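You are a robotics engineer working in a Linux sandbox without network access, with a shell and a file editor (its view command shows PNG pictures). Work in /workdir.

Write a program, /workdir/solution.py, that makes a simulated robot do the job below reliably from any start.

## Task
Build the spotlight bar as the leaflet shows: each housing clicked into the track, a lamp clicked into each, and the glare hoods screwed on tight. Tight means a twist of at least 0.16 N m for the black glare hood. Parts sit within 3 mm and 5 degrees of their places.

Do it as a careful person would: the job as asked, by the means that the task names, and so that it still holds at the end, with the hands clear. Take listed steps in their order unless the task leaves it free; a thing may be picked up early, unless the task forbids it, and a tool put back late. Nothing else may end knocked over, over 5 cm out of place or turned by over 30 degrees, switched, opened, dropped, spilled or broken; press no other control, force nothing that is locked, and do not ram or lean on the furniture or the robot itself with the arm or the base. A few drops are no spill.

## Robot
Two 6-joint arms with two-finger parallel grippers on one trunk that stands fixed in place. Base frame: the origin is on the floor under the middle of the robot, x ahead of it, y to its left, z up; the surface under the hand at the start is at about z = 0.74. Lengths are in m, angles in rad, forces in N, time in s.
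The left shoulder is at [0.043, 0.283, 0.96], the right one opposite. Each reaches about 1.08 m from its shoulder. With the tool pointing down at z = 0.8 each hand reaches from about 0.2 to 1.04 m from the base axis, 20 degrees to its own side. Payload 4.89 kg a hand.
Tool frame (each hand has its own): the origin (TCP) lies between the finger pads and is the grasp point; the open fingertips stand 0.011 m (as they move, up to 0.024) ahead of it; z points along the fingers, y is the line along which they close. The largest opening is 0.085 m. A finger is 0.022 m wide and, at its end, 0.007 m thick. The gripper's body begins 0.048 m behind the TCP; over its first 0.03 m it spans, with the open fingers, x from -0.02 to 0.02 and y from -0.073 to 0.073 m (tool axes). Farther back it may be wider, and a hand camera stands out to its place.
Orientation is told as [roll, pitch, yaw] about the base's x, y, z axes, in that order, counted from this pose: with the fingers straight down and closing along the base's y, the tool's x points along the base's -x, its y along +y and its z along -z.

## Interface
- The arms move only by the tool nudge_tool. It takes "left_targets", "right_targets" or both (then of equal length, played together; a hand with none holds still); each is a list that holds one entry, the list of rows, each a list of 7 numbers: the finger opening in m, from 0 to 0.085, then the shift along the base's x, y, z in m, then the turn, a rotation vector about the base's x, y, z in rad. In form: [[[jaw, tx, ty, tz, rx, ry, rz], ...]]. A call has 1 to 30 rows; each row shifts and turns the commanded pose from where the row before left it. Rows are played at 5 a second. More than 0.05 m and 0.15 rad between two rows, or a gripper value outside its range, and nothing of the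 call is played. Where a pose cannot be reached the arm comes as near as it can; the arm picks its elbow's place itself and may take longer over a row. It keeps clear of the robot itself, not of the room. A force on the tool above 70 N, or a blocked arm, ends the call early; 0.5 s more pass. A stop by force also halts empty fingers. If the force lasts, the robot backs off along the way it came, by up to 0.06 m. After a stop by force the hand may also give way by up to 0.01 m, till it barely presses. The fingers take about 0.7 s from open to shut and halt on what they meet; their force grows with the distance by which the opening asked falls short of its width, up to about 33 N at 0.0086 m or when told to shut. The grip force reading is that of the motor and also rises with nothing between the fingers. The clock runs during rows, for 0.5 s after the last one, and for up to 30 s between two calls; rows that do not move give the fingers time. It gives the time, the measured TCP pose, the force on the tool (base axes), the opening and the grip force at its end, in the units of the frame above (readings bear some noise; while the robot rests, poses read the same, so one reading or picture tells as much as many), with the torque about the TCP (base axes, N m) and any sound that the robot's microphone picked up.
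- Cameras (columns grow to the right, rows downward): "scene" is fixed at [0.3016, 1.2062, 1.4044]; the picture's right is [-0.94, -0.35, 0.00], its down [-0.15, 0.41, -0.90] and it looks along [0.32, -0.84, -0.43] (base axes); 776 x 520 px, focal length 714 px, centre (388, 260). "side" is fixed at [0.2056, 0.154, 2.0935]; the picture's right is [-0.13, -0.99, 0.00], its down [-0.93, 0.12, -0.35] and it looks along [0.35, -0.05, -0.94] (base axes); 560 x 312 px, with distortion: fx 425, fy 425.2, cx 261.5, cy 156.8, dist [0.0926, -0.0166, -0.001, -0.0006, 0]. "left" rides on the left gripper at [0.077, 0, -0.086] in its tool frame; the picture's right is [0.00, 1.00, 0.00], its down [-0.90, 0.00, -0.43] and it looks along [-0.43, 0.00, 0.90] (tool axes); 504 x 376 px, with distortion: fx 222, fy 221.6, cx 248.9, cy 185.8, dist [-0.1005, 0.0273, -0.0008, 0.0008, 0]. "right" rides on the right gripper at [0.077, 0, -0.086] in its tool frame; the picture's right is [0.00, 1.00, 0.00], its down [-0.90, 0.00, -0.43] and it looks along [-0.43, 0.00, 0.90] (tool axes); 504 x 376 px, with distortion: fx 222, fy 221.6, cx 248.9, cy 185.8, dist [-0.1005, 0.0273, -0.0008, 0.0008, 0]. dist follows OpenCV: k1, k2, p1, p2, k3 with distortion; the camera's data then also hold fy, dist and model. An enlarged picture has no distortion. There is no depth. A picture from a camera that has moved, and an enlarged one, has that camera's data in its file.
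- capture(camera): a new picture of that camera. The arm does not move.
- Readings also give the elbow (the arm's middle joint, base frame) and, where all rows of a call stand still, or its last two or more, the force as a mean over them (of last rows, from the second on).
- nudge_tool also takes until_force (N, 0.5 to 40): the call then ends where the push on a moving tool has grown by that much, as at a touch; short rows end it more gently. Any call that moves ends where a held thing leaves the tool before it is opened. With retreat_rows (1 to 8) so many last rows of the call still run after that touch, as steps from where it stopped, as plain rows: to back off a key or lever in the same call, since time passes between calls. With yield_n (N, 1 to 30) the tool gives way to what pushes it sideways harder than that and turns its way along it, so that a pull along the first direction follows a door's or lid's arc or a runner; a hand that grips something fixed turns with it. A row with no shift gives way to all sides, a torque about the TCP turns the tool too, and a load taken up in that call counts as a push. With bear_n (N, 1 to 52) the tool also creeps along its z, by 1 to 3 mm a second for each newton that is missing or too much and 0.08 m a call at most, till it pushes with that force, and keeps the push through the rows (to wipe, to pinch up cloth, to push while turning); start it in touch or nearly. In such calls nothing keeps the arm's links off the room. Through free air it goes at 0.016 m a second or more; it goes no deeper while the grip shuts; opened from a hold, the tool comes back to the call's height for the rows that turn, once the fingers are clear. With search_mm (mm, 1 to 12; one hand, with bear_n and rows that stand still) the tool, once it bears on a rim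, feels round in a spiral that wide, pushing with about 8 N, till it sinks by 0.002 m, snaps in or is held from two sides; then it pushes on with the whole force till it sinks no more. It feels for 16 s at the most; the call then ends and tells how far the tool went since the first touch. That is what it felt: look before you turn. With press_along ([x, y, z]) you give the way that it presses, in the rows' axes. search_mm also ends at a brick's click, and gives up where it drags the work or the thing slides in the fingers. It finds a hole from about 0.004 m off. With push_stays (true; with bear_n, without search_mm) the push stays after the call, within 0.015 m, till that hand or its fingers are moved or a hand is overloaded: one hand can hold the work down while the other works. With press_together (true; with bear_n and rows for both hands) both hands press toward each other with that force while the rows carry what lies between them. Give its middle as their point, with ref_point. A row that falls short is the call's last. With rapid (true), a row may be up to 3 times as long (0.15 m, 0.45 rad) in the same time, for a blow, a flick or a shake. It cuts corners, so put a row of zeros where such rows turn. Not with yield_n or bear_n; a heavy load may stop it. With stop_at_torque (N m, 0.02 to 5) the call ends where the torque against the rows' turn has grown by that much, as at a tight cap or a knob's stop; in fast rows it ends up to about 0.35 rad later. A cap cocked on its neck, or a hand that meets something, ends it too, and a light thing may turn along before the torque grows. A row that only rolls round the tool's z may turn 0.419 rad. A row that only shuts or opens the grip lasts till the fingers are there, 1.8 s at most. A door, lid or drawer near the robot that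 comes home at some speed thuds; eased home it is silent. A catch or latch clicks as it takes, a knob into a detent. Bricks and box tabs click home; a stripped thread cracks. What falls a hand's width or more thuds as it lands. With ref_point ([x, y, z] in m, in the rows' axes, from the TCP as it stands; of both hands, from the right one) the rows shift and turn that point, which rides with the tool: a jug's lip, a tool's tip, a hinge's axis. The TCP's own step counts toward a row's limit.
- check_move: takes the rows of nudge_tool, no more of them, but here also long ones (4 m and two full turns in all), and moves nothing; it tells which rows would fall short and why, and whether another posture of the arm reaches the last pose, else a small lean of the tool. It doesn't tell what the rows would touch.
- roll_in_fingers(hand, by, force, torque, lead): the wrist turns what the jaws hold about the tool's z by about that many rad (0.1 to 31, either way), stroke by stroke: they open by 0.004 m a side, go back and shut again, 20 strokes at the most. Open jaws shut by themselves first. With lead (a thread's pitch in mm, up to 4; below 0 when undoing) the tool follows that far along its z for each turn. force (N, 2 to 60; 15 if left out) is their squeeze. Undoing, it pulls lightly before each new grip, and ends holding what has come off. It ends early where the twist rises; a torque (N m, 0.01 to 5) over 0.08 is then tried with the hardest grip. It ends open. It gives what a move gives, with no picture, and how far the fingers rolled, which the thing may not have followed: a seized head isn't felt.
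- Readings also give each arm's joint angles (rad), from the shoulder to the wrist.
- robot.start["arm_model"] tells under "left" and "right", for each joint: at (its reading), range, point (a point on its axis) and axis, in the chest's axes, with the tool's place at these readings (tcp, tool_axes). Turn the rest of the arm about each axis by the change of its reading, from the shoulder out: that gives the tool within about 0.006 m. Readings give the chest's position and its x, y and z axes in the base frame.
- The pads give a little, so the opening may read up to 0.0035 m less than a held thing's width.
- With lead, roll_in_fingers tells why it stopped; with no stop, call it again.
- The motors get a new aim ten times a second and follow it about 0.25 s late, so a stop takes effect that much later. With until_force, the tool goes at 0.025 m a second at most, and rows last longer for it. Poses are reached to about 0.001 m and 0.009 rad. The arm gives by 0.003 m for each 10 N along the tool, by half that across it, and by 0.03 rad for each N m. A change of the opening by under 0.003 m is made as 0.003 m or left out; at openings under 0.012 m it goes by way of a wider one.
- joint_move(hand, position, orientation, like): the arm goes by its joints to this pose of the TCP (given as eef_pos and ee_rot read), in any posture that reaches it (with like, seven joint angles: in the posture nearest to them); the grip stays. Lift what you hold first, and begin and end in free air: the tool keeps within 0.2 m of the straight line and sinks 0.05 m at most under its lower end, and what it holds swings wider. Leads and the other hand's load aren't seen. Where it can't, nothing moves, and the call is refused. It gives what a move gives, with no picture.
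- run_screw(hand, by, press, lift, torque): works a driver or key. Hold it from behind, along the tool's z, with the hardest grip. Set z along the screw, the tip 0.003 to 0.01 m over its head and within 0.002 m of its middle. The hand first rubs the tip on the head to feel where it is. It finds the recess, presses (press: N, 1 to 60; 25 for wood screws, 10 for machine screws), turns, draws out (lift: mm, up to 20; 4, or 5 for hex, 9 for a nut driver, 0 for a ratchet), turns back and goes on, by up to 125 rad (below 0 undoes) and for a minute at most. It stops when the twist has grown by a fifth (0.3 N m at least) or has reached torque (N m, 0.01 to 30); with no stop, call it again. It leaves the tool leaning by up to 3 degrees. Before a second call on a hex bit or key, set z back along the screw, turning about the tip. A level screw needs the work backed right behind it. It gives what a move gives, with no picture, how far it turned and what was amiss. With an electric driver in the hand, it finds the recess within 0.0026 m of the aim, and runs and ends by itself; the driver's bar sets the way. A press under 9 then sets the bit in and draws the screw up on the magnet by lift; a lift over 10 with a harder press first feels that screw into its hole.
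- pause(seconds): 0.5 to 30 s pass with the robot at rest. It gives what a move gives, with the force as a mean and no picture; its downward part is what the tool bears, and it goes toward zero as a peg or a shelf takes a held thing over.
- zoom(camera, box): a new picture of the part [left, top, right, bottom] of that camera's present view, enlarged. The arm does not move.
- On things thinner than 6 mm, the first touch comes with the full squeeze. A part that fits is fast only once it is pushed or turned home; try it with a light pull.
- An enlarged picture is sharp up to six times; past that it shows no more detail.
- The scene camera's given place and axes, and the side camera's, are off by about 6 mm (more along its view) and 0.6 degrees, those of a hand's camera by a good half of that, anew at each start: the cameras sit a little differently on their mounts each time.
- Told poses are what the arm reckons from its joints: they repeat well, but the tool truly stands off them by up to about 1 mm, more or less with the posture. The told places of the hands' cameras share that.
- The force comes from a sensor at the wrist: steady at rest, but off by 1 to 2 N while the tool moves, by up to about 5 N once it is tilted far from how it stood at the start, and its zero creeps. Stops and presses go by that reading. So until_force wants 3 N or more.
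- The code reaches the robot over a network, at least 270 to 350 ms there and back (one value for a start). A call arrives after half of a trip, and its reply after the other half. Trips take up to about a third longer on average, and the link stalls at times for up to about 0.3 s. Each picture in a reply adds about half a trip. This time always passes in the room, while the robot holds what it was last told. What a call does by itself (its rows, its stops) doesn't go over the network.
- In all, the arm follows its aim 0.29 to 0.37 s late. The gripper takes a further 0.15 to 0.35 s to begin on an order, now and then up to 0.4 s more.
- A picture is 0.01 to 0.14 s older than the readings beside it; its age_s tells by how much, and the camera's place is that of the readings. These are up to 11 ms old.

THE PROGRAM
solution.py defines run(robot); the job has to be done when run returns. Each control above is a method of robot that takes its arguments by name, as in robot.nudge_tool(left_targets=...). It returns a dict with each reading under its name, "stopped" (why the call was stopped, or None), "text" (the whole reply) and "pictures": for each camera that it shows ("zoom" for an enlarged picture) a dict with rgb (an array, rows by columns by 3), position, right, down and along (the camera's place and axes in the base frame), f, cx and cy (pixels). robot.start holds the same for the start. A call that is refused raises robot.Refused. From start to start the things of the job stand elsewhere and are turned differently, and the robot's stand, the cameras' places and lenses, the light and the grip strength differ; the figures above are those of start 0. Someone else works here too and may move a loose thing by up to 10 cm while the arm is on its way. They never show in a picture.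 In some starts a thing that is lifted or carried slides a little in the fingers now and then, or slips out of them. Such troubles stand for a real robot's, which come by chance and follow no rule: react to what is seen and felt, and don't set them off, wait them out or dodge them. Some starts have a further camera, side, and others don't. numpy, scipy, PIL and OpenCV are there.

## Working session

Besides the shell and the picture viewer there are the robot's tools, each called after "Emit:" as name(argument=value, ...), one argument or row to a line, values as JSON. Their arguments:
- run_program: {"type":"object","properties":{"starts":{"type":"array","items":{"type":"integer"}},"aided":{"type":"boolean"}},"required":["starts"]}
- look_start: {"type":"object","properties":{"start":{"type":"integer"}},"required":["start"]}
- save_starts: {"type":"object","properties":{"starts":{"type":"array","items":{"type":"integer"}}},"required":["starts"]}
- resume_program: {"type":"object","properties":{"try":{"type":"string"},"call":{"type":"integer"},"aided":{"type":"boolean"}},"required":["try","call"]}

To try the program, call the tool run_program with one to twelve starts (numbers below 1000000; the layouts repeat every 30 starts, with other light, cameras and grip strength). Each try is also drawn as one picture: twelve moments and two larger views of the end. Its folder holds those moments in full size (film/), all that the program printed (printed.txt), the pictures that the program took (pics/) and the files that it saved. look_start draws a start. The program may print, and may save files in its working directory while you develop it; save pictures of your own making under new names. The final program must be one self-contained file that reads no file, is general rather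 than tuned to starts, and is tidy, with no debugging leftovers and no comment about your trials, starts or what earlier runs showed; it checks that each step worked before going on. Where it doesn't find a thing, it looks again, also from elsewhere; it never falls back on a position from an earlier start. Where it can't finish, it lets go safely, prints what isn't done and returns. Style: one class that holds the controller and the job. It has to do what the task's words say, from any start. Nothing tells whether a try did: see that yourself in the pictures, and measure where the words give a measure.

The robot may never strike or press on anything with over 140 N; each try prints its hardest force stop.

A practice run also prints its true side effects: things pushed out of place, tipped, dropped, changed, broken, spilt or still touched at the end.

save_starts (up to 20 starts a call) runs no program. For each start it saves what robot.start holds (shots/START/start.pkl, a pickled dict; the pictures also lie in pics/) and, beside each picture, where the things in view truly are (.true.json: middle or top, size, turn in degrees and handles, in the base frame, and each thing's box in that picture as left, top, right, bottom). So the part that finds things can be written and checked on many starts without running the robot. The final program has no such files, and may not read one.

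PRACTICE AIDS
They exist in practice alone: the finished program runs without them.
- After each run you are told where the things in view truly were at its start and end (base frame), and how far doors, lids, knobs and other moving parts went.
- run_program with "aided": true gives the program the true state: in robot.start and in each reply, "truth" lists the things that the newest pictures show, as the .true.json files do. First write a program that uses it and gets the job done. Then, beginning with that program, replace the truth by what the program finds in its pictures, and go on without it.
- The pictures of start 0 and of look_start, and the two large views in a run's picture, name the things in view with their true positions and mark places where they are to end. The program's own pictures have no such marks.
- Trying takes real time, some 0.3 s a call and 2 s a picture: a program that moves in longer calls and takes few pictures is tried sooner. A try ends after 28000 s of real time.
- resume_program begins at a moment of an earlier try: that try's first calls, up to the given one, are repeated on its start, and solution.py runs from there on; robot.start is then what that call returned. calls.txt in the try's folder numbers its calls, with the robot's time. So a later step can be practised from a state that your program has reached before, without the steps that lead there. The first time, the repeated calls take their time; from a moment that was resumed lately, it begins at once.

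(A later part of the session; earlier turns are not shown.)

```bash
cd /workdir; cat src/c_motion.py src/d_vision.py
```

```text
TABLE = 0.74
PARKED = {"left": frame((0.40, 0.56, 1.08), DOWN), "right": frame((0.40, -0.56, 1.08), DOWN)}
TURNING = [0, 1, 3, 4, 5, 6]
HOVER = 0.07
HOOD_OPEN = 0.068
SHUT = 0.004
PUSH = 0.06
EASY_REACH = np.array([0.58, 0.0])
PATIENCE = 7

# Costs and leans of the tool against a part's axis: for a part that stands, for one that is to be turned
# upright, and for one that is only to be set down elsewhere.
LEANS = ([(0, 0.0), (2, 0.35), (4, 0.6)], [(0, 0.785), (1, 0.62), (2, 0.95)])
RELAY_LEANS = [(0, np.pi / 2), (0.5, -np.pi / 2), (0.5, 1.15), (1, -2.0), (1, 0.785), (1, -2.36), (1.5, 2.36), (0, 0.0)]


class Trouble(Exception):
    """A step didn't go as planned."""


class SpotlightBar:
    """The controller and the job."""

    def __init__(self, robot):
        self.robot = robot
        self.now = dict(robot.start)
        self.arms = {hand: self.read_arm(robot.start["arm_model"][hand]) for hand in HANDS}
        self.held = dict.fromkeys(HANDS)
        self.jaw = dict.fromkeys(HANDS, WIDE)
        self.lenses = {hand: self.view(hand, robot.start["pictures"][hand]) for hand in HANDS}
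        self.mount = {hand: self.read_mount(hand) for hand in HANDS}
        self.table = TABLE
        self.track = Thing("track", frame())
        self.bar_known = False
        self.things = [self.track]
        self.seats = [[], [], []]
        self.fast = set()
        self.calibrated = set()
        self.last_seen, self.slipped = {}, set()
        self.random = np.random.default_rng(0)
        self.attempt, self.failed = None, []
        self.sounds = ""

    # ------------------------------------------------------------------ the things

    def known(self, kind):
        return [thing for thing in self.things if thing.kind == kind]

    def built(self):
        """The track and what is built into it."""
        return [self.track, *itertools.chain(*self.seats)]

    def loose(self, *kinds):
        return [thing for thing in self.things if thing.kind in kinds and thing not in self.built()]

    def missing(self, kind):
        in_hands = [load for load in self.held.values() if load and load.kind == kind]
        return (3 if kind in STEPS else 1) - len(self.known(kind) + in_hands)

    def others(self, thing):
        return [other for other in self.things if other not in self.group(thing)]

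    def group(self, thing):
        """What moves along with a thing."""
        return self.built() if thing is self.track else [thing]

    def put(self, thing, pose):
        """Notes a thing's new pose."""
        change = pose @ inverse(thing.pose)
        for member in self.group(thing):
            member.pose = straightened(change @ member.pose)

    def forget(self, thing):
        """Strikes a thing off the known ones and notes where to begin looking for it."""
        self.things.remove(thing)
        self.last_seen[thing.kind] = centre(thing)[:2]

    def home(self, kind, seat):
        """The pose that a part is to have in a seat."""
        return self.track.pose @ frame(((seat - 1) * SEAT_PITCH * MM, 0, PARTS[kind].home))

    def on_seat(self, kind, seat):
        """The pose of a part that lies loose in a seat."""
        return shifted(self.home(kind, seat), Z * PARTS[kind].catch)

    def open_seats(self, kind):
        """The seats that are ready for a part of this kind."""
        return [seat for seat, parts in enumerate(self.seats) if len(parts) == STEPS.index(kind) and self.fast.issuperset(parts)]

    # ------------------------------------------------------------------ the arms

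    def read_arm(self, model):
        chest = frame(self.now["chest position"], np.transpose(self.now["chest axes"]))
        at, limits, points, axes = (np.array(model[key])[TURNING] for key in ("at", "range", "point", "axis"))
        tool = frame(model["tcp"], Rotation.from_matrix(np.transpose(model["tool_axes"])).as_matrix())
        return SimpleNamespace(at=at, limits=limits, points=carry(chest, points),
                               axes=unit(axes) @ chest[:3, :3].T, tool=chest @ tool)

    def read_mount(self, hand):
        """The camera's pose in the tool's frame, as told."""
        picture = self.now["pictures"][hand]
        axes = Rotation.from_matrix(np.transpose([picture["right"], picture["down"], picture["along"]]))
        return inverse(self.tool(hand)) @ frame(picture["position"], axes.as_matrix())

    def tool(self, hand):
        rotation = Rotation.from_euler("xyz", self.now[hand + "_ee_rot"]).as_matrix() @ DOWN
        return frame(self.now[hand + "_eef_pos"], rotation)

    def joints(self, hand):
        return np.array(self.now[hand + "_joint angles"])[TURNING]

    def force(self, hand):
        return np.array(self.now[hand + "_contact_force"])

    def width(self, hand):
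        return self.now[hand + "_width"]

    def is_holding(self, hand, thing):
        return abs(self.width(hand) - 2 * thing.shape.radius + 0.001) < 0.003

    def chain(self, hand, joints):
        """The joints' places and axes and the tool's pose at these angles."""
        arm, rotation, shift = self.arms[hand], np.eye(3), np.zeros(3)
        points, axes = np.empty((6, 3)), np.empty((6, 3))
        for i, angle in enumerate(joints - arm.at):
            points[i], axes[i] = rotation @ arm.points[i] + shift, rotation @ arm.axes[i]
            rotation = rotation @ turn(arm.axes[i] * angle)
            shift = points[i] - rotation @ arm.points[i]
        return points, axes, frame(shift, rotation) @ arm.tool

    def solve(self, hand, goal, near=None, spare=0.1):
        """Joint angles for a pose of the tool (going on from `near`), or None if it is out of reach."""
        arm = self.arms[hand]
        joints = np.array(arm.at if near is None else near)
        for _ in range(30):
            points, axes, tool = self.chain(hand, joints)
            lean = np.cross(tool[:3, 2], goal[:3, 2])
            across = turn(lean) @ tool[:3, 0]
            roll = np.arctan2(np.cross(across, goal[:3, 0]) @ goal[:3, 2], across @ goal[:3, 0])
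            error = np.concatenate([goal[:3, 3] - tool[:3, 3], 0.3 * lean])
            if np.abs(error).max() < 3e-4 and abs(roll) < 3e-3:
                break
            jacobian = np.hstack([np.cross(axes, tool[:3, 3] - points), 0.3 * axes]).T
            step = np.linalg.solve(jacobian.T @ jacobian + 2e-4 * np.eye(6), jacobian.T @ error)
            joints += step * min(1, 0.5 / max(np.abs(step).max(), 1e-9))
            joints[5] += roll * np.sign(axes[5] @ tool[:3, 2])
            if joints[2] < 0.05:
                return None
        else:
            return None
        if near is None:
            joints[5] = wrap(joints[5])
        inside = (joints > arm.limits[:, 0] + spare).all() and (joints < arm.limits[:, 1] - spare).all()
        return joints if inside and joints[2] > 3.5 * spare and abs(np.cos(joints[4])) < 0.93 else None

    def arm_balls(self, hand, joints):
        points, axes, tool = self.chain(hand, joints)
        place, ahead = tool[:3, 3], tool[:3, 2]
        wrist = place - 0.242 * ahead
        links = ((points[2], points[3], 6, 0.05), (points[3], points[4], 3, 0.055),
                 (points[4] + 0.2 * (points[4] - wrist), wrist, 3, 0.055),
                 (wrist - 0.02 * ahead, place - 0.15 * ahead, 4, 0.047))
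        return np.vstack([np.c_[np.linspace(a, b, count), np.full(count, radius)] for a, b, count, radius in links])

    def balls(self, hand, pose, joints, opening):
        gripper = gripper_balls(opening)
        return np.vstack([np.c_[carry(pose, gripper[:, :3]), gripper[:, 3]], self.arm_balls(hand, joints)])

    def gap(self, balls, ignore=()):
        """The least distance from these balls to the things on the table."""
        least = 0.1
        for thing in self.things:
            near = balls[np.linalg.norm(balls[:, :3] - centre(thing), axis=1) < balls[:, 3] + thing.shape.span + least]
            if len(near) and thing not in ignore:
                least = min(least, (distance(thing, near[:, :3]) - near[:, 3]).min())
        return least

    def clearance(self, hand, pose, joints, opening, ignore=()):
        """How far the arm keeps from the things; the fingers alone may come close to the table."""
        balls = self.balls(hand, pose, joints, opening)
        above = balls[:, 2] - balls[:, 3] - self.table
        return min(self.gap(balls, ignore), (above + np.where(balls[:, 3] < 0.008, 0.02, -0.005)).min())

    def gap_between_arms(self, hand, pose, joints):
        other = self.other(hand)
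        mine = self.balls(hand, pose, joints, WIDE)
        its = self.balls(other, self.tool(other), self.joints(other), WIDE)
        return (np.linalg.norm(mine[:, None, :3] - its[:, :3], axis=2) - mine[:, 3:] - its[:, 3]).min()

    @staticmethod
    def other(hand):
        return HANDS[1 - HANDS.index(hand)]

    # ------------------------------------------------------------------ moving

    def note(self, reply):
        self.now.update({key: value for key, value in reply.items() if key != "pictures"})
        self.sounds += "".join(line for line in reply["text"].splitlines() if line.startswith("heard"))
        return reply

    def has_clicked(self):
        return "snap" in self.sounds or "click" in self.sounds

    def play(self, hand, steps, **options):
        """Plays steps (shift and turn vector) in one call; tells whether it ran without a stop."""
        rows = [[float(self.jaw[hand]), *map(float, step)] for step in steps]
        reply = self.note(self.robot.nudge_tool(**{hand + "_targets": [rows]}, **options))
        if (load := self.held[hand]) and not self.is_holding(hand, load):
            self.held[hand], self.last_seen[load.kind] = None, self.tool(hand)[:2, 3]
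            self.slipped.add(load.kind)
            raise Trouble(f"the {load.kind} has slipped out of the fingers")
        return not reply["stopped"]

    def rest(self, hand, rows=3, **options):
        return self.play(hand, np.zeros((rows, 6)), **options)

    def set_jaw(self, hand, opening):
        self.jaw[hand] = opening
        self.rest(hand, 1)

    def is_at(self, hand, goal, within=0.005):
        off = inverse(goal) @ self.tool(hand)
        return np.linalg.norm(off[:3, 3]) < within and np.linalg.norm(turn_vector(off[:3, :3])) < 8 * within

    @staticmethod
    def steps(poses):
        return [[*(b[:3, 3] - a[:3, 3]), *turn_vector(b[:3, :3] @ a[:3, :3].T)] for a, b in zip(poses, poses[1:])]

    def follow(self, hand, poses, **options):
        """Moves the tool through poses a row apart; tells whether it got to the last one."""
        poses = list(poses) + [poses[-1]] * 2
        for first in range(0, len(poses), 30):
            stretch = [self.tool(hand)] + poses[first:first + 30]
            if not self.play(hand, self.steps(stretch), **options) or not self.is_at(hand, stretch[-1], 0.008):
                return False
        return True

    @staticmethod
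    def line(start, goal, stride=0.035, roll=0.0):
        """Poses from start to goal; the roll about the tool's z is the one nearest to `roll`."""
        lean = np.cross(start[:3, 2], goal[:3, 2])
        lean = unit(lean) * np.arctan2(np.linalg.norm(lean), start[:3, 2] @ goal[:3, 2])
        rest = (turn(lean) @ start[:3, :3]).T @ goal[:3, :3]
        roll += wrap(np.arctan2(rest[1, 0], rest[0, 0]) - roll)
        way = goal[:3, 3] - start[:3, 3]
        count = int(max(np.linalg.norm(way) / stride, np.hypot(np.linalg.norm(lean), roll) / 0.125)) + 1
        return [frame(start[:3, 3] + way * t, turn(lean * t) @ start[:3, :3] @ turn(Z * roll * t))
                for t in np.arange(1, count + 1) / count]

    def slide(self, hand, goal, stride=0.02, **options):
        return self.follow(hand, self.line(self.tool(hand), goal, stride), **options)

    def rise(self, hand, by, stride=0.02):
        return self.slide(hand, shifted(self.tool(hand), Z * by), stride)

    def load_balls(self, hand, pose):
        """Balls that cover what the hand holds."""
        load = self.held[hand]
        shape = load.shape
        radius = 0.038 if load.kind == "housing" else shape.radius + 0.004
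        places = carry(pose @ load.in_hand, np.outer([0.2, 0.5, 0.8], Z * shape.length))
        return np.c_[places, np.full(3, radius)]

    def room(self, hand, pose, joints):
        """How much room the arm and its load have at a pose on their way."""
        room = min(self.clearance(hand, pose, joints, self.width(hand)), self.gap_between_arms(hand, pose, joints) - 0.03)
        if self.held[hand]:
            balls = self.load_balls(hand, pose)
            room = min(room, self.gap(balls), (balls[:, 2] - balls[:, 3]).min() - self.table - 0.015)
        return room

    def route(self, hand, stops, margin):
        """The poses of a way through these stops if it is clear by this margin and within reach, else None."""
        pose, joints, poses = self.tool(hand), self.joints(hand), []
        ends = [self.solve(hand, stop, spare=0.04) for stop in stops]
        if any(end is None for end in ends):
            return None
        needed = min(margin, self.room(hand, pose, joints), self.room(hand, stops[-1], ends[-1])) - 0.002
        for stop, end in zip(stops, ends):
            points, axes, tool = self.chain(hand, joints)
            roll = (end[5] - joints[5]) * axes[5] @ tool[:3, 2] - (end[0] - joints[0]) * axes[0, 2]
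            for pose in self.line(pose, stop, roll=roll):
                joints = self.solve(hand, pose, joints, spare=0.02)
                if joints is None or self.room(hand, pose, joints) < needed:
                    return None
                poses.append(pose)
        return poses

    def lifted(self, hand, pose, height):
        """A pose at this height over the given one, drawn in as far as the arm's reach asks; or None."""
        inward = unit((self.arms[hand].points[0] - pose[:3, 3]) * [1, 1, 0])
        poses = (shifted(pose, Z * (height - pose[2, 3]) + inward * back) for back in (0, 0.03, 0.06, 0.1, 0.15))
        if pose[2, 3] < height - 0.01:
            return next((pose for pose in poses if self.solve(hand, pose, spare=0.09) is not None), None)
        return None

    def travel(self, hand, goal):
        """Goes to a pose by a way that keeps clear of everything known, and low if the hand carries a part.
        Tells whether it got there."""
        if self.is_at(hand, goal, 0.002):
            return True
        start = self.tool(hand)
        ways = [[]] if np.linalg.norm(goal[:3, 3] - start[:3, 3]) < 0.05 else []
        heights = self.table + np.array([0.12, 0.16, 0.22, 0.3] if self.held[hand] else [0.22, 0.16, 0.3])
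        for detour, height in itertools.product(((), (0,), (1,), (0, 1), (2,)), heights):
            up = [self.lifted(hand, pose, height) for pose in (start, goal)]
            inward = [frame((0.55, 0.7 * pose[1, 3] + 0.3 * PARKED[hand][1, 3], height + 0.03), rotation)
                      for pose, rotation in ((start, start[:3, :3]), (goal, goal[:3, :3]), (start, DOWN))]
            ways.append([stop for stop in (up[0], *(inward[i] for i in detour), up[1]) if stop is not None])
        for margin, way in itertools.product((0.025, 0.007), ways):
            if poses := self.route(hand, way + [goal], margin):
                return self.follow(hand, poses)
        return False

    def make_way(self, hand):
        """Takes the other hand out of this one's way."""
        other = self.other(hand)
        return self.travel(other, PARKED[other])

    # ------------------------------------------------------------------ pictures

    def view(self, hand, picture):
        return SimpleNamespace(
            hand=hand, image=picture["rgb"], focal=np.array([picture["f"], picture.get("fy", picture["f"])]),
            centre=np.array([picture["cx"], picture["cy"]]) - 0.5, lens=picture.get("dist"),
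            tool=self.tool(hand), opening=self.width(hand),
            load=[Thing(load.kind, self.tool(hand) @ load.in_hand) for load in [self.held[hand]] if load])

    def camera(self, view):
        return view.tool @ self.mount[view.hand]

    @staticmethod
    def pixels(view, points):
        """Where points given in the camera's frame show in its picture."""
        flat = points[..., :2] / np.maximum(points[..., 2:], 1e-3)
        if view.lens is not None:
            k1, k2, p1, p2, k3 = view.lens
            x, y = np.moveaxis(np.clip(flat, -3, 3), -1, 0)
            r = x * x + y * y
            gain = 1 + r * (k1 + r * (k2 + r * k3))
            flat = np.stack([x * gain + 2 * p1 * x * y + p2 * (r + 2 * x * x),
                             y * gain + p1 * (r + 2 * y * y) + 2 * p2 * x * y], -1)
        return flat * view.focal + view.centre

    def in_picture(self, view, points, border=4):
        shown = self.pixels(view, points)
        inside = (shown > border).all(-1) & (shown < np.array(view.image.shape[1::-1]) - 1 - border).all(-1)
        return inside & (np.linalg.norm(points[..., :2], axis=-1) < 1.7 * points[..., 2])

    def look(self, hand, places=None, margin=0.03):
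        """A picture from the hand's camera: the whole view, or the part round these places enlarged."""
        if places is None:
            return self.view(hand, self.note(self.robot.capture(camera=hand))["pictures"][hand])
        whole = self.lenses[hand]
        size = np.array(whole.image.shape[1::-1], float)
        seen = carry(inverse(self.tool(hand) @ self.mount[hand]), np.reshape(places, (-1, 3)))
        shown, spare = self.pixels(whole, seen), margin * whole.focal / np.maximum(seen[:, 2:], 0.05)
        low, high = (shown - spare).min(0), (shown + spare).max(0)
        half = size / 2 * np.clip(((high - low) / size).max(), 1 / 6, 0.85)
        middle = np.clip((low + high) / 2, half, size - half)
        box = [int(round(v)) for v in (*(middle - half), *(middle + half))]
        return self.view(hand, self.note(self.robot.zoom(camera=hand, box=box))["pictures"]["zoom"])

    # ------------------------------------------------------------------ fitting a part's edges to pictures

    @staticmethod
    def outline(edges, eye):
        """Where a part's edges lie as seen from `eye`, the way out across them, and which of them show."""
        points, tangents, first, second = (edges[:, i:i + 3] for i in (0, 3, 6, 9))
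        radius, mode = edges[:, 12:13], edges[:, 13]
        sight = eye - points
        facing = [(normal * unit(sight)).sum(1) for normal in (first, second)]
        sight = sight - tangents * (sight * tangents).sum(1, keepdims=True)
        out = np.cross(tangents, unit(sight))
        out *= np.sign((out * (second + first * (mode == OUTLINE)[:, None])).sum(1, keepdims=True))
        shows = np.where(mode == OUTLINE, facing[0] * facing[1] < 0, facing[0] > 0.15)
        near = np.minimum(radius / np.maximum(np.linalg.norm(sight, axis=1, keepdims=True), 1e-6), 1)
        return points + radius * (out * np.sqrt(1 - near ** 2) + unit(sight) * near), out, shows

    def unhidden(self, view, points, things, own=None):
        """Which of these points, lying on the thing `own`, neither the gripper nor the things hide."""
        eye = self.camera(view)[:3, 3]
        sight, depths = unit(eye - points), np.arange(0.05, 0.15, 0.004)
        in_gripper = gripper_distance(carry(inverse(view.tool), eye - sight[:, None] * depths[:, None]), view.opening)
        free = ~((in_gripper < 0) & (depths < np.linalg.norm(eye - points, axis=1, keepdims=True))).any(1)
        steps = np.concatenate([np.geomspace(0.002, 0.02, 9), np.arange(0.026, 0.22, 0.007)])
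        for thing in set(things):
            near = free & (np.linalg.norm(np.cross(centre(thing) - points, sight), axis=1) < thing.shape.span)
            ray = points[near, None] + sight[near, None] * steps[:, None]
            free[near] = distance(thing, ray).min(1, initial=1) > (-0.0005 if thing is own else 0.001)
        return free

    @staticmethod
    def find_edges(view, places, normals, tones, colours, reach):
        """The offsets along the normals to the likeliest edges of the right tone, and their steepness."""
        offsets = np.arange(-np.ceil(reach) - 2, np.ceil(reach) + 2.1, 0.5)
        rows, image, profile = np.arange(len(places)), view.image @ CHANNELS, 0
        for along in (-1.2, 0, 1.2):
            start = places + along * normals[:, ::-1] * [1, -1]
            grid = (start[:, None] + offsets[:, None] * normals[:, None]).astype(np.float32)
            strip = cv2.remap(image, grid[..., 0], grid[..., 1], cv2.INTER_CUBIC, borderMode=cv2.BORDER_REPLICATE)
            profile = profile + strip[rows, :, colours.astype(int)] / 3
        slope = 2 * ndimage.gaussian_filter1d(profile, 1.6, order=1, axis=1)
        slope = np.where(tones[:, None] == 0, np.abs(slope), -tones[:, None] * slope)
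        inner = slope[:, 1:-1]
        peaks = np.where((inner >= slope[:, :-2]) & (inner > slope[:, 2:]), np.maximum(inner, 0), 0)
        best = (np.sqrt(peaks) * np.exp(-0.85 * (offsets[1:-1] / reach) ** 2)).argmax(1)
        a, b, c = (slope[rows, best + k] for k in range(3))
        return offsets[best + 1] + np.clip(0.25 * (a - c) / np.minimum(a - 2 * b + c, -1e-6), -0.5, 0.5), peaks[rows, best]

    def match(self, thing, view, reach, hiding):
        """Measures, for each edge sample that shows, how far the picture's edge lies from the model's."""
        edges, camera = thing.shape.edges, self.camera(view)
        points, out, shows = self.outline(edges, carry(inverse(thing.pose), camera[:3, 3]))
        points, to_camera = carry(thing.pose, points), inverse(camera)
        shows &= self.in_picture(view, carry(to_camera, points))
        shows[shows] = self.unhidden(view, points[shows], [*hiding, *view.load * (thing.in_hand is None)], thing)
        if shows.sum() < 6:
            return None
        points, edges, out = points[shows], edges[shows], out[shows]
        places = self.pixels(view, carry(to_camera, points))
        flow = np.stack([self.pixels(view, carry(to_camera, points + 1e-5 * axis)) - places for axis in np.eye(3)], 2) / 1e-5
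        tangents, outward = (np.einsum("nij,nj->ni", flow, v @ thing.pose[:3, :3].T) for v in (edges[:, 3:6], out))
        normals = unit(tangents[:, ::-1] * [1, -1])
        normals *= np.sign((normals * outward).sum(1, keepdims=True))
        gradient = np.einsum("ni,nij->nj", normals, flow)
        scale = np.median(np.linalg.norm(gradient, axis=1))
        reach = max(2.0, reach * scale)
        offsets, steepness = self.find_edges(view, places, normals, edges[:, 14], edges[:, 15], reach)
        return SimpleNamespace(points=points, places=places, gradient=gradient, offsets=offsets,
                               steepness=steepness, noise=max(np.hypot(0.3, 0.00012 * scale), reach / 6),
                               good=(steepness > 2.5) & (np.abs(offsets) < np.hypot(0.8, 0.0004 * scale)))

    def fit(self, group, views, slack, reaches=(6, 4, 2.5, 1.5, 1, 0.7), hiding=(), calibrate=False):
        """Moves things as one so that their edges meet those in the views; returns the share that do.

        `slack` is how far they may be off sideways and in height (m), in tilt and in yaw (rad), or else a
        6 x 6 matrix whose columns are their likely shifts and turns. `reaches` (mm) are the distances over
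        which edges are sought, round by round. With `calibrate` the camera's mount is fitted too."""
        if np.ndim(slack) == 1:
            slack = np.diag(np.array(slack)[[0, 0, 1, 2, 2, 3]])
        hand, starts = views[0].hand, [thing.pose for thing in group]
        mount, middle = self.mount[hand], centre(group[0])
        mount_slack = np.repeat([0.003, 0.005], 3) * calibrate
        view_slack = np.repeat([0.0003, 0.001], 3) * (len(views) > 1)
        total = np.zeros(12 + 6 * len(views))
        for reach in (*reaches, None):
            seen = [(i, match) for i, view in enumerate(views) for thing in group
                    if (match := self.match(thing, view, (reach or reaches[-1]) * MM, [*group, *hiding]))]
            if not seen:
                return 0.0
            if reach is None:
                good = np.concatenate([match.good for _, match in seen])
                return good.sum() / max(len(good), 30)
            blocks = []
            for i, match in seen:
                camera = self.camera(views[i])
                gradient, local = match.gradient @ camera[:3, :3], carry(inverse(camera), match.points)
                by_camera = -np.hstack([gradient, np.cross(local, gradient)])
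                block = np.zeros((len(local), len(total)))
                block[:, :6] = np.hstack([match.gradient, np.cross(match.points - middle, match.gradient)]) @ slack
                block[:, 6:12], block[:, 12 + 6 * i:18 + 6 * i] = by_camera * mount_slack, by_camera * view_slack
                blocks.append(np.c_[block / match.noise, match.offsets / match.noise,
                                    np.clip((match.steepness - 1.5) / 6, 0, 1)])
            table = np.vstack(blocks)
            jacobian, offsets, trust = table[:, :-2], table[:, -2], table[:, -1]
            total[12:] = 0
            step = np.zeros_like(total)
            for bound in (4, 3, 2, 1.5, 1.5, 1.5):
                weighted = jacobian.T * (0.3 * trust / (1 + ((offsets - jacobian @ step) / bound) ** 2))
                step = np.linalg.solve(weighted @ jacobian + np.eye(len(total)), weighted @ offsets - total)
            total += step
            shift, spin = np.split(slack @ total[:6], 2)
            for thing, start in zip(group, starts):
                thing.pose = frame(middle + shift - turn(spin) @ middle, turn(spin)) @ start
            if calibrate:
                shift, spin = np.split(mount_slack * total[6:12], 2)
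                self.mount[hand] = mount @ frame(shift, turn(spin))
```

```bash
cd /workdir; cat src/e_find.py src/f_plan.py
```

```text
    # ------------------------------------------------------------------ finding things on the table

    def tones_seen(self, view, height):
        """The table's map at this height as a view shows it (+1 white, -1 black), and how well it does."""
        points, camera = np.dstack([MAP, np.full(MAP.shape[:2], self.table + height)]), self.camera(view)
        seen = carry(inverse(camera), points)
        grid = self.pixels(view, seen).astype(np.float32)
        colour = cv2.remap(view.image.astype(np.float32), grid[..., 0], grid[..., 1], cv2.INTER_LINEAR)
        free = np.zeros(points[::3, ::3].shape[:2], np.float32)
        inside = self.in_picture(view, seen)
        free[inside[::3, ::3]] = self.unhidden(view, points[::3, ::3][inside[::3, ::3]], view.load)
        free = inside & (cv2.resize(cv2.erode(free, np.ones((3, 3))), inside.shape[::-1]) > 0.99)
        steep = free * unit(camera[:3, 3] - points)[..., 2] ** 6
        warmth = colour[..., RED] / (colour[..., BLUE] + 1)
        wood = np.median(colour[(steep > 0.3) & (warmth >= np.median(warmth[steep > 0.3]))], axis=0)
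        red, _, blue = np.moveaxis(colour / wood, -1, 0)
        return np.clip((blue - 1.15) / 0.4, 0, 1) - np.clip((0.9 - red) / 0.55, 0, 1), steep

    def tone_map(self, views, height):
        tones, weights = np.stack([self.tones_seen(view, height) for view in views], 1)
        return ((tones * weights).sum(0) / (weights.sum(0) + 1e-6)).astype(np.float32)

    @staticmethod
    def footprint(shape, rest):
        """The tones of a thing that rests so, seen from above, and the cells that it and a margin cover."""
        span = np.arange(-(count := shape.span // CELL + 4), count + 1) * CELL
        x, y, z = np.meshgrid(span, span, np.arange(0.109, 0, -0.003), indexing="ij")
        points = carry(inverse(rest), np.stack([x, y, z], -1))
        inside = shape.distance(points) < 0.0008
        top = np.take_along_axis(points, inside.argmax(2)[..., None, None], 2)[:, :, 0]
        solid = ndimage.binary_fill_holes(inside.any(2))
        tone = shape.tone(top) * solid
        return np.nan_to_num(tone), ndimage.binary_dilation(solid, iterations=4) & np.isfinite(tone)

    def proposals(self, tones, kind, rest):
        """The poses at which a thing that rests so matches the map, the best first."""
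        shape = PARTS[kind]
        pattern, cover = (a.astype(np.float32) for a in self.footprint(shape, rest))
        middle = ((len(pattern) - 1) / 2,) * 2
        yaws = np.arange(-np.pi, np.pi, 0.012 / shape.span)
        if kind in ("lamp", "hood") and abs(rest[2, 2]) > 0.99:
            yaws = yaws[:1]
        elif rest[2, 2] > 0.99:
            yaws = yaws[np.abs(yaws) < (0.6 if kind == "leaflet" else 1.6)]
        scores = []
        for yaw in yaws:
            spin = cv2.getRotationMatrix2D(middle, np.degrees(yaw), 1)
            turned, covered = (cv2.warpAffine(a, spin, a.shape) for a in (pattern, cover))
            turned -= covered * turned.sum() / covered.sum()
            spread = cv2.filter2D(tones ** 2, -1, covered) - cv2.filter2D(tones, -1, covered) ** 2 / covered.sum()
            scores.append(cv2.filter2D(tones, -1, turned) / np.sqrt((turned ** 2).sum() * (spread + 0.02 * covered.sum())))
        best, which = np.max(scores, 0), np.argmax(scores, 0)
        cells = map(tuple, np.argwhere((best == ndimage.maximum_filter(best, 11)) & (best > 0.3)))
        return [frame((*MAP[cell], self.table), turn(Z * yaws[which[cell]])) @ rest
                for cell in sorted(cells, key=lambda cell: -best[cell])]

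    def best_views(self, thing, views, count=3):
        """The views that show a thing from nearest by, with nothing in the way."""
        middle, top = centre(thing), centre(thing)[None] + Z * 0.06
        showing = [view for view in views if self.in_picture(view, carry(inverse(self.camera(view)), middle), 25)
                   and self.unhidden(view, top, self.others(thing))[0]]
        return sorted(showing, key=lambda view: np.linalg.norm(self.camera(view)[:3, 3] - middle))[:count]

    @staticmethod
    def resting_slack(thing, sideways):
        """The likely shifts and turns of a thing that rests on the table."""
        axis = thing.pose[:3, 2]
        slack = np.diag([sideways, sideways, 0.0002, 0.002, 0.002, min(sideways / thing.shape.span, 0.15)])
        if abs(axis[2]) < 0.9:
            slack[3:, 3:5] = np.transpose([0.12 * axis, 0.02 * np.cross(axis, Z)])
        return slack

    def confirm(self, thing, views):
        """Fits a thing that is roughly known to the views that show it best; returns the share of its edges found."""
        shares, poses, start = [], [], thing.pose
        reaches = (30, 20, 12, 8, 5, 3, 2) if thing.kind == "leaflet" else (12, 8, 5, 3, 2, 1)
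        for view in self.best_views(thing, views):
            self.put(thing, start)
            shares.append(self.fit(self.group(thing), [view], self.resting_slack(thing, 0.01), reaches, self.things))
            poses.append(thing.pose)
        if not shares:
            return 0.0
        share = np.mean(sorted(shares)[-2:])
        self.put(thing, poses[np.argmax(shares - 0.1 * np.arange(len(shares)))] if share > LIKELY else start)
        return share

    def sight(self, thing, view):
        """Fits a loose part to a close view, if need be in height and tilt too; returns the share of its edges found."""
        share, probe = self.confirm(thing, [view]), Thing(thing.kind, thing.pose)
        if share < 0.8:
            free = self.fit([probe], [view], (0.004, 0.003, 0.1, 0.1), (8, 5, 3, 2, 1.5, 1), self.others(thing))
            if free > max(share + 0.1, FOUND) and not self.is_sunk(probe, thing):
                thing.pose, share = probe.pose, free
        return share

    def agreement(self, thing, views):
        """The share of a part's edges that are found where they are due, in the two views that show most of them."""
        slack = (0.001, 0.001, 0.01, 0.005)
        shares = [self.fit([Thing(thing.kind, thing.pose)], [view], slack, (3, 2, 1.5, 1), self.others(thing))
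                  for view in self.best_views(thing, views, 4)]
        return np.mean(sorted([0, 0] + shares)[-2:])

    def is_taken(self, thing):
        """Tells whether a thing would be where another one is known to be."""
        middle = centre(thing)[None]
        return thing.kind in STEPS and self.is_sunk(thing) or any(
            distance(other, middle)[0] < 0.008 or np.linalg.norm(centre(other) - middle) < 0.028
            for other in self.things if other.kind != "block")

    def is_sunk(self, thing, ignore=None):
        """Tells whether a part would reach into the table, the track or a loose part."""
        points = surface(thing)
        return (points[:, 2].min() < self.table - 0.007 or distance(self.track, points).min() < -0.0035
                or any((distance(other, points) < -0.004).mean() > 0.12 for other in self.loose(*STEPS) if other is not ignore))

    def seek(self, views, maps, kind):
        """Seeks the missing things of a kind all over the table, trying each way in which they can rest."""
        for rest, height in PARTS[kind].rests:
            if self.missing(kind):
                found = (Thing(kind, pose) for pose in self.proposals(maps(height), kind, rest))
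                found = itertools.islice((thing for thing in found if not self.is_taken(thing)), 90 if kind == "lamp" else 20)
                shares = {thing: self.confirm(thing, views) for thing in found}
                for thing in sorted(shares, key=shares.get, reverse=True):
                    if self.missing(kind) and shares[thing] > FOUND and not self.is_taken(thing):
                        self.things.append(thing)

    def surprise(self, view):
        """For each line of sight to the table's map: the height at which it meets what is known,
        the tone seen along it, and by how much that differs from the tone that is due."""
        (tones, weights), eye = self.tones_seen(view, 0), self.camera(view)[:3, 3]
        ends = np.dstack([MAP, np.full(MAP.shape[:2], self.table)])
        rays, levels = (eye - ends) / (eye[2] - self.table), np.arange(0.15, 0, -0.003)
        heights, due = np.where(weights > 0.01, 0.0, 1.0), np.zeros_like(tones)
        for thing in self.things:
            near = np.linalg.norm(np.cross(centre(thing) - ends, unit(rays)), axis=2) < thing.shape.span
            near &= heights < 1
            points = carry(inverse(thing.pose), ends[near, None] + rays[near, None] * levels[:, None])
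            inside = thing.shape.distance(points) < 0.0008
            first = inside.argmax(1)
            top, tone = levels[first] * inside.any(1), thing.shape.tone(points[np.arange(len(first)), first])
            due[near], heights[near] = np.where(top > heights[near], (tone, top), (due[near], heights[near]))
        return eye, np.where(np.isnan(due), 1.0, heights), tones, np.nan_to_num(tones - due) ** 2

    def gains(self, kind, places, rotations, surprises, caution):
        """How much better the views are explained with a part at each of these poses."""
        *vectors, due = skin(kind)
        points, normals = (np.float32(v) @ np.float32(rotations).transpose(0, 2, 1) for v in vectors)
        points += places[:, None] - Z * self.table
        total = -3 * (points[..., 2] < -0.003).mean(1)
        for eye, heights, tones, errors in surprises:
            sight = np.float32(eye - Z * self.table) - points
            cells = (points[..., :2] - sight[..., :2] * points[..., 2:] / sight[..., 2:] - MAP[0, 0]) / CELL + 0.5
            cells = np.ravel_multi_index(np.moveaxis(cells.astype(int), 2, 0), MAP.shape[:2], mode="clip")
            facing = np.maximum((normals * unit(sight[:, :1])).sum(2), 0) * (points[..., 2] > heights.take(cells))
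            total += 4 * (facing * (errors.take(cells) - caution * (tones.take(cells) - due) ** 2)).mean(1) / len(surprises)
        return total

    def guesses(self, kind, spot, surprises):
        """Poses of any kind near a spot at which a part explains the views, the best first."""
        shape, random, climbers = PARTS[kind], self.random, np.arange(20)
        places = (*spot, self.table) + random.uniform((-0.055, -0.055, 0.01), (0.055, 0.055, 0.14), (4000, 3))
        rotations = Rotation.from_quat(random.normal(size=(4000, 4))).as_matrix()
        best = np.argsort(-self.gains(kind, places, rotations, surprises, 0.4))[climbers]
        for spread in np.geomspace(1, 0.1, 14):
            steps = random.normal(size=(len(climbers), 30, 6)) * spread
            steps[:, 0] = 0
            shifts, turns = np.split(steps.reshape(-1, 6), 2, axis=1)
            places = np.repeat(places[best], 30, axis=0) + 0.2 * shape.span * shifts
            rotations = Rotation.from_rotvec(0.5 * turns).as_matrix() @ np.repeat(rotations[best], 30, axis=0)
            gains = self.gains(kind, places, rotations, surprises, 1 - 0.5 * spread)
            best = gains.reshape(-1, 30).argmax(1) + 30 * climbers
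        return [frame(places[i], rotations[i]) @ frame(-shape.middle)
                for i in best[np.argsort(-gains[best])] if gains[i] > 0.05]

    def seek_fallen(self, views, kind, spots, needed):
        """Seeks the missing parts of a kind in any pose, at these spots round where one was last seen."""
        if not (self.missing(kind) and kind in self.last_seen and self.calibrated):
            return
        surprises = {id(view): self.surprise(view) for view in views}
        found = [Thing(kind, self.on_seat(kind, seat)) for seat in self.open_seats(kind)]
        for spot in spots + self.last_seen[kind]:
            near = self.best_views(Thing(kind, frame((*spot, self.table))), views, 5)
            for pose in self.guesses(kind, spot, [surprises[id(view)] for view in near])[:8] if near[1:] else ():
                thing = Thing(kind, pose)
                showing, slack = self.best_views(thing, views, 4), (0.004, 0.005, 0.15, 0.15)
                if showing[1:] and self.fit([thing], showing, slack, (8, 5, 3, 2, 1.5, 1), self.things) > 0.45:
                    found.append(thing)
        shares = {thing: self.agreement(thing, views) for thing in found}
        for thing in sorted(shares, key=shares.get, reverse=True):
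            if (self.missing(kind) and shares[thing] > needed and not self.is_sunk(thing)
                    and all(np.linalg.norm(centre(other) - centre(thing)) > 0.022 for other in self.known(kind))):
                self.add_fallen(thing)

    def add_fallen(self, thing):
        """Notes a part that is found again; one that has dropped straight into a seat is left there."""
        if thing.kind == "hood" and thing.pose[2, 2] < 0:
            thing.pose = tipped(thing, X * np.pi)
        self.things.append(thing)
        for seat in self.open_seats(thing.kind):
            seated = self.on_seat(thing.kind, seat)
            if thing.pose[2, 2] > 0.997 and np.linalg.norm(thing.pose[:3, 3] - seated[:3, 3]) < 0.0035:
                thing.pose = seated
                self.seats[seat].append(thing)
                if thing.kind != "hood" and self.has_clicked():
                    self.note_fast(seat)

    def seek_bar(self, views, maps):
        """Finds the track, with whatever is built into it; tells whether it did."""
        (rest, height), along, found = self.track.shape.rests[0], self.track.pose[:3, 0], [(0.0, self.track.pose)]
        for pose in self.proposals(maps(height), "track", rest)[:5]:
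            self.put(self.track, spun(pose, np.pi * (pose[:3, 0] @ along < 0)))
            found.append((self.confirm(self.track, views), self.track.pose))
        share, pose = max(found, key=lambda entry: entry[0])
        self.put(self.track, pose)
        return share > FOUND

    def seek_block(self, views):
        """Finds the lamps' block by the lamps that stand in it."""
        lamps = np.array([thing.pose[:3, 3] for thing in self.known("lamp")
                          if thing.pose[2, 2] > 0.9 and 0.015 < thing.pose[2, 3] - self.table < 0.023]).reshape(-1, 3)
        holes = np.outer([-1, 0, 1], X * HOLE_PITCH * MM)

        def holds_them(block):
            apart = carry(block.pose, holes)[:, None, :2] - lamps[:, :2]
            return (np.linalg.norm(apart, axis=2).min(0) < 0.012).all()

        if len(lamps) and not any(map(holds_them, self.known("block"))):
            blocks = [Thing("block", frame((*lamps[0, :2], self.table), turn(Z * yaw)) @ frame(hole))
                      for yaw in np.arange(0, np.pi, 0.1) for hole in holes]
            blocks = sorted(filter(holds_them, blocks), key=lambda block: self.confirm(block, views))
            self.things = [thing for thing in self.things if thing.kind != "block"] + (blocks[-1:] or self.known("block"))

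    def survey(self, again=False):
        """Pictures of the whole table from above; when taken `again`, from other places."""
        views = []
        for hand, side in zip(HANDS, (1, -1)):
            self.make_way(hand)
            for x, y in SURVEY[again]:
                if self.travel(hand, frame((x, side * y, self.table + 0.34 - 0.04 * again), DOWN)):
                    views.append(self.look(hand))
        return views

    def take_stock(self, views):
        """Checks the known things in these views and seeks the others; tells whether all are known then."""
        maps = functools.cache(lambda height: self.tone_map(views, height))
        for thing in self.loose("leaflet", *STEPS):
            if self.confirm(thing, views) < LIKELY:
                self.forget(thing)
        self.bar_known = self.confirm(self.track, views) > 0.82 or self.seek_bar(views, maps)
        for parts in self.seats:
            if self.bar_known and parts and parts[-1] not in self.fast and self.agreement(parts[-1], views) < LIKELY:
                self.forget(parts.pop())
        self.seek(views, maps, "leaflet")
        for kind in ("housing", "hood", "lamp"):
            self.seek_fallen(views, kind, SPOTS[:9], FOUND)
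            self.seek(views, maps, kind)
        self.seek_block(views)
        return self.bar_known and not any(self.missing(kind) for kind in ("leaflet", *STEPS))

    def look_round(self):
        views = self.survey()
        if not self.take_stock(views):
            views += self.survey(again=True)
            self.take_stock(views)
            for kind in STEPS:
                self.seek_fallen(views, kind, SPOTS[:49], LIKELY)
        return views

    def calibrate(self, hand):
        """Learns how the hand's camera sits on it, and the table's height, from views all round the track."""
        self.make_way(hand)
        middle, views = centre(self.track), []
        for yaw, tilts in ((0, (0.44, -0.2)), (1.5, (0.3, -0.2)), (-1.5, (-0.2, 0.3))):
            for tilt in tilts[:5 - len(views)]:
                rotation = turn(Z * yaw) @ turn(-Y * tilt) @ DOWN
                poses = (frame(middle - X * back - rotation @ carry(self.mount[hand], Z * 0.27), rotation)
                         for back in (0, 0.06, 0.12))
                if any(self.stance(hand, pose, WIDE, hover=0) is not None and self.travel(hand, pose) for pose in poses):
                    views.append(self.look(hand))
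        mount, pose = self.mount[hand], self.track.pose
        if len(views) > 2 and self.fit(self.built(), views, (0.01, 0.001, 0.002, 0.03), (10, 6, 4, 2.5, 1.5, 1, 0.7),
                                       self.things, calibrate=True) > FOUND:
            self.table = self.track.pose[2, 3]
            return True
        self.mount[hand] = mount
        self.put(self.track, pose)
        return False

    # ------------------------------------------------------------------ planning

    @staticmethod
    def grip(shape, lean):
        """The tool's pose on a part, in the part's frame, when it leans so far toward its camera's side."""
        rotation = turn(Y * lean) @ turn(Z * np.pi) @ DOWN
        height = max(shape.grip, shape.floor + (shape.bite * np.cos(lean) + 0.011 * abs(np.sin(lean))) * (abs(lean) < 1.2))
        return frame(Z * min(height, shape.length + 0.002) - rotation[:, 2] * (fingertip(2 * shape.radius) - shape.bite),
                     rotation)

    def grips(self, thing, lean):
        """The tool's poses that take a thing as it rests with that lean and with the fingers level."""
        up = thing.pose[2, :3]
        if abs(up[2]) > 0.95:
            spins = np.arange(0, 12, 3 if thing.kind == "housing" else 1) * np.pi / 6
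        else:
            spins = np.arctan2(up[1], up[0]) + np.array([0, np.pi])
        poses = [spun(thing.pose, spin) @ self.grip(thing.shape, lean) for spin in spins]
        tips = [(x, 0, fingertip(2 * thing.shape.radius)) for x in (-0.011, 0.011)]
        return [shifted(pose, Z * max(0, self.table + 0.0035 - carry(pose, tips)[:, 2].min()))
                for pose in poses if pose[2, 2] < -0.55]

    def placings(self, thing, in_hand, seat):
        """The tool's poses that hold a part in a seat; none while something else lies in it."""
        home, shape = self.home(thing.kind, seat), thing.shape
        balls = np.c_[carry(home, np.outer([0.15, 0.5, 0.85], Z * shape.length)), np.full(3, shape.radius)]
        if self.gap(balls, [thing, *self.built()]) < 0.004:
            return []
        spins = (0, np.pi) if thing.kind == "housing" else np.arange(12) * np.pi / 6
        return [spun(home, spin) @ inverse(in_hand) for spin in spins]

    def stance(self, hand, pose, opening, ignore=(), hover=HOVER):
        """What it costs to come straight down to a pose, or None if the arm can't or there is no room."""
        joints = self.solve(hand, pose)
        above = joints if joints is None else self.solve(hand, shifted(pose, Z * hover), joints)
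        if above is None:
            return None
        room = min(self.clearance(hand, shifted(pose, Z * hover * share), joints + share * (above - joints), opening, ignore)
                   for share in (0, 0.15, 0.5, 1))
        if room < 0.002:
            return None
        failures = sum(hand == other and np.linalg.norm(pose[:3, 3] - tried[:3, 3]) < 0.015 and angle_between(pose, tried) < 0.1
                       for other, tried in self.failed)
        return (2 * failures + max(0, 0.012 - room) * 300 + max(0, 0.7 - min(joints[2], above[2])) * 3
                + 0.1 * abs(joints[5]) + max(0, abs(joints[5]) - 2.6) * 3 + max(0, abs(np.cos(joints[4])) - 0.75) * 5)

    def has_room(self, hand, pose, ignore):
        """A last check, less strict than the planning, of a pose that lies just below the hand."""
        joints, opening = self.solve(hand, pose, self.joints(hand), spare=0.04), max(self.jaw[hand], self.width(hand))
        return joints is not None and self.clearance(hand, pose, joints, opening, ignore) > -0.0005

    @staticmethod
    def cheapest(options):
        """The option (cost first) that costs least, or None."""
        return min((option for option in options if option[0] is not None), key=lambda option: option[0], default=None)

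    def best_grip(self, hand, thing, poses):
        """The cost, the tool's pose and the opening of the best of these grips."""
        widths = 2 * thing.shape.radius + np.array([0.018, 0.009])
        return self.cheapest((cost + extra, pose, opening) for pose in poses for opening, extra in zip(widths, (0, 1))
                             if (cost := self.stance(hand, pose, opening, [thing])) is not None)

    def best_placing(self, hand, thing, in_hand, seats):
        """The cost, the tool's pose and the seat of the best way to build in a part that is held so."""
        opening = 2 * thing.shape.radius + 0.014
        return self.cheapest((self.stance(hand, pose, opening, [thing, *self.seats[seat]], thing.shape.entry + HOVER), pose, seat)
                             for seat in seats for pose in self.placings(thing, in_hand, seat) if pose[2, 2] < -0.4)

    def direct(self, thing, seats):
        """The cost, hand, lean, tool's pose and opening of the best grip by which a part can be built in at once."""
        options = []
        for extra, lean in LEANS[bool(thing.kind == "housing" or thing.pose[2, 2] < 0.9)]:
            if options and self.cheapest(options)[0] < extra + 1:
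                break
            for hand in HANDS:
                poses = self.grips(thing, lean)
                for poses in [[pose] for pose in poses] if thing.kind == "housing" else [poses]:
                    grip = self.best_grip(hand, thing, poses)
                    placing = grip and self.best_placing(hand, thing, inverse(grip[1]) @ thing.pose, seats)
                    if placing:
                        options.append((extra + grip[0] + placing[0], hand, lean, *grip[1:]))
        return self.cheapest(options)

    def free_spots(self, thing):
        """Places on the table with room round them, those near the thing and in easy reach first."""
        spots = MAP[40:190:14, 60:360:14].reshape(-1, 2)
        points = np.c_[spots, np.full(len(spots), self.table + 0.02)]
        room = np.min([distance(other, points) for other in self.others(thing)], 0)
        cost = (np.linalg.norm(spots - centre(thing)[:2], axis=1) + np.linalg.norm(spots - EASY_REACH, axis=1)
                + 10 * np.maximum(0, 0.11 - room))
        return [spots[i] for i in np.argsort(cost) if room[i] > thing.shape.span + 0.012][:12]

    def set_downs(self, hand, thing, in_hand, spot):
        """The costs and tool's poses of the ways to set a thing that is held so down at a spot."""
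        options, shape, across = [], thing.shape, inverse(in_hand)[:3, 1]
        lying = frame(Z * shape.radius, turn(X * np.pi / 2)) @ frame(-shape.middle)
        rests = [lying, spun(lying, np.pi)] + [frame()] * (thing.kind != "housing")
        for rest, yaw in itertools.product(rests, np.arange(8) * np.pi / 4):
            pose = spun(frame((*spot, self.table), turn(Z * yaw)) @ rest, -np.arctan2(across[1], across[0]))
            tool = pose @ inverse(in_hand)
            if tool[2, 2] < -0.55:
                tool[2, 3] += max(0, self.table - carry(pose, shape.edges[:, :3])[:, 2].min())
                options.append((self.stance(hand, tool, 2 * shape.radius + 0.014, [thing]), tool))
        return sorted((option for option in options if option[0] is not None), key=lambda option: option[0])

    def best_set_down(self, hand, thing, in_hand, seats):
        """A pose of the tool that sets a part down so that it can be built in from there."""
        start, found = thing.pose, None
        for spot in self.free_spots(thing):
            options = []
            for cost, tool in self.set_downs(hand, thing, in_hand, spot):
                thing.pose = tool @ in_hand
                if onward := self.direct(thing, seats) if seats else (0,):
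                    options.append((cost + onward[0], tool))
            thing.pose = start
            found = self.cheapest(options + [found] * bool(found))
            if found and found[0] < 3:
                break
        return found

    def relay(self, thing, seats):
        """The cost, hand, lean, tool's pose and opening of a grip by which a part can be set down better."""
        options = [(grip[0] + extra, hand, lean, *grip[1:]) for hand in HANDS for extra, lean in RELAY_LEANS
                   for pose in self.grips(thing, lean) if (grip := self.best_grip(hand, thing, [pose]))]
        return next((option for option in sorted(options, key=lambda option: option[0])[:6]
                     if self.best_set_down(option[1], thing, inverse(option[3]) @ thing.pose, seats)), None)

    def room_round(self, thing, shift=0.0):
        """How far a thing keeps from the others once it is shifted so."""
        return self.gap(np.pad(surface(thing) + shift, ((0, 0), (0, 1))), [thing])

    def pushes(self, thing, yaw):
        """The costs, hands and first poses of the ways to push a thing in this direction with shut fingers."""
        heading, fingers = frame(centre(thing), turn(Z * yaw)), gripper_balls(SHUT)
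        leans = 0.5 * np.array([0 * X, X, -X, Y, -Y])
        for height, lean, spin in itertools.product((-0.005, 0.003, 0.011), leans, np.arange(4) * np.pi / 2):
            rotation = turn(lean) @ turn(Z * spin) @ DOWN
            for back in np.arange(0.02, 0.09, 0.004):
                pose = heading @ frame((-back, 0, height), rotation) @ frame(-Z * fingertip(SHUT))
                if (distance(thing, carry(pose, fingers[:, :3])) - fingers[:, 3]).min() > 0.004:
                    break
            for hand in HANDS:
                costs = (self.stance(hand, shifted(pose, heading[:3, 0] * PUSH * share), SHUT, [thing] * (share > 0))
                         for share in (0, 0.3, 0.6, 1))
                costs = list(itertools.takewhile(lambda cost: cost is not None, costs))
                if len(costs) == 4:
                    yield costs[0] + 100 * height + np.linalg.norm(lean), hand, pose

    def best_push(self, thing):
        """The hand, the first pose and the way of the push that gets a thing most room; or None."""
        options, now = [], self.room_round(thing)
        for yaw in np.arange(16) * np.pi / 8:
            way = turn(Z * yaw) @ X * PUSH
            rooms = [self.room_round(thing, way * share) for share in (0.15, 0.35, 0.6, 0.95)]
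            if now > -0.008 and min(rooms) > min(now, 0) - 0.001:
                options.append((0.2 * np.linalg.norm((centre(thing) + way)[:2] - EASY_REACH) - rooms[-1], yaw, way))
        return next(((*push[1:], way) for _, yaw, way in sorted(options, key=lambda option: option[0])
                     if (push := self.cheapest(self.pushes(thing, yaw)))), None)
```

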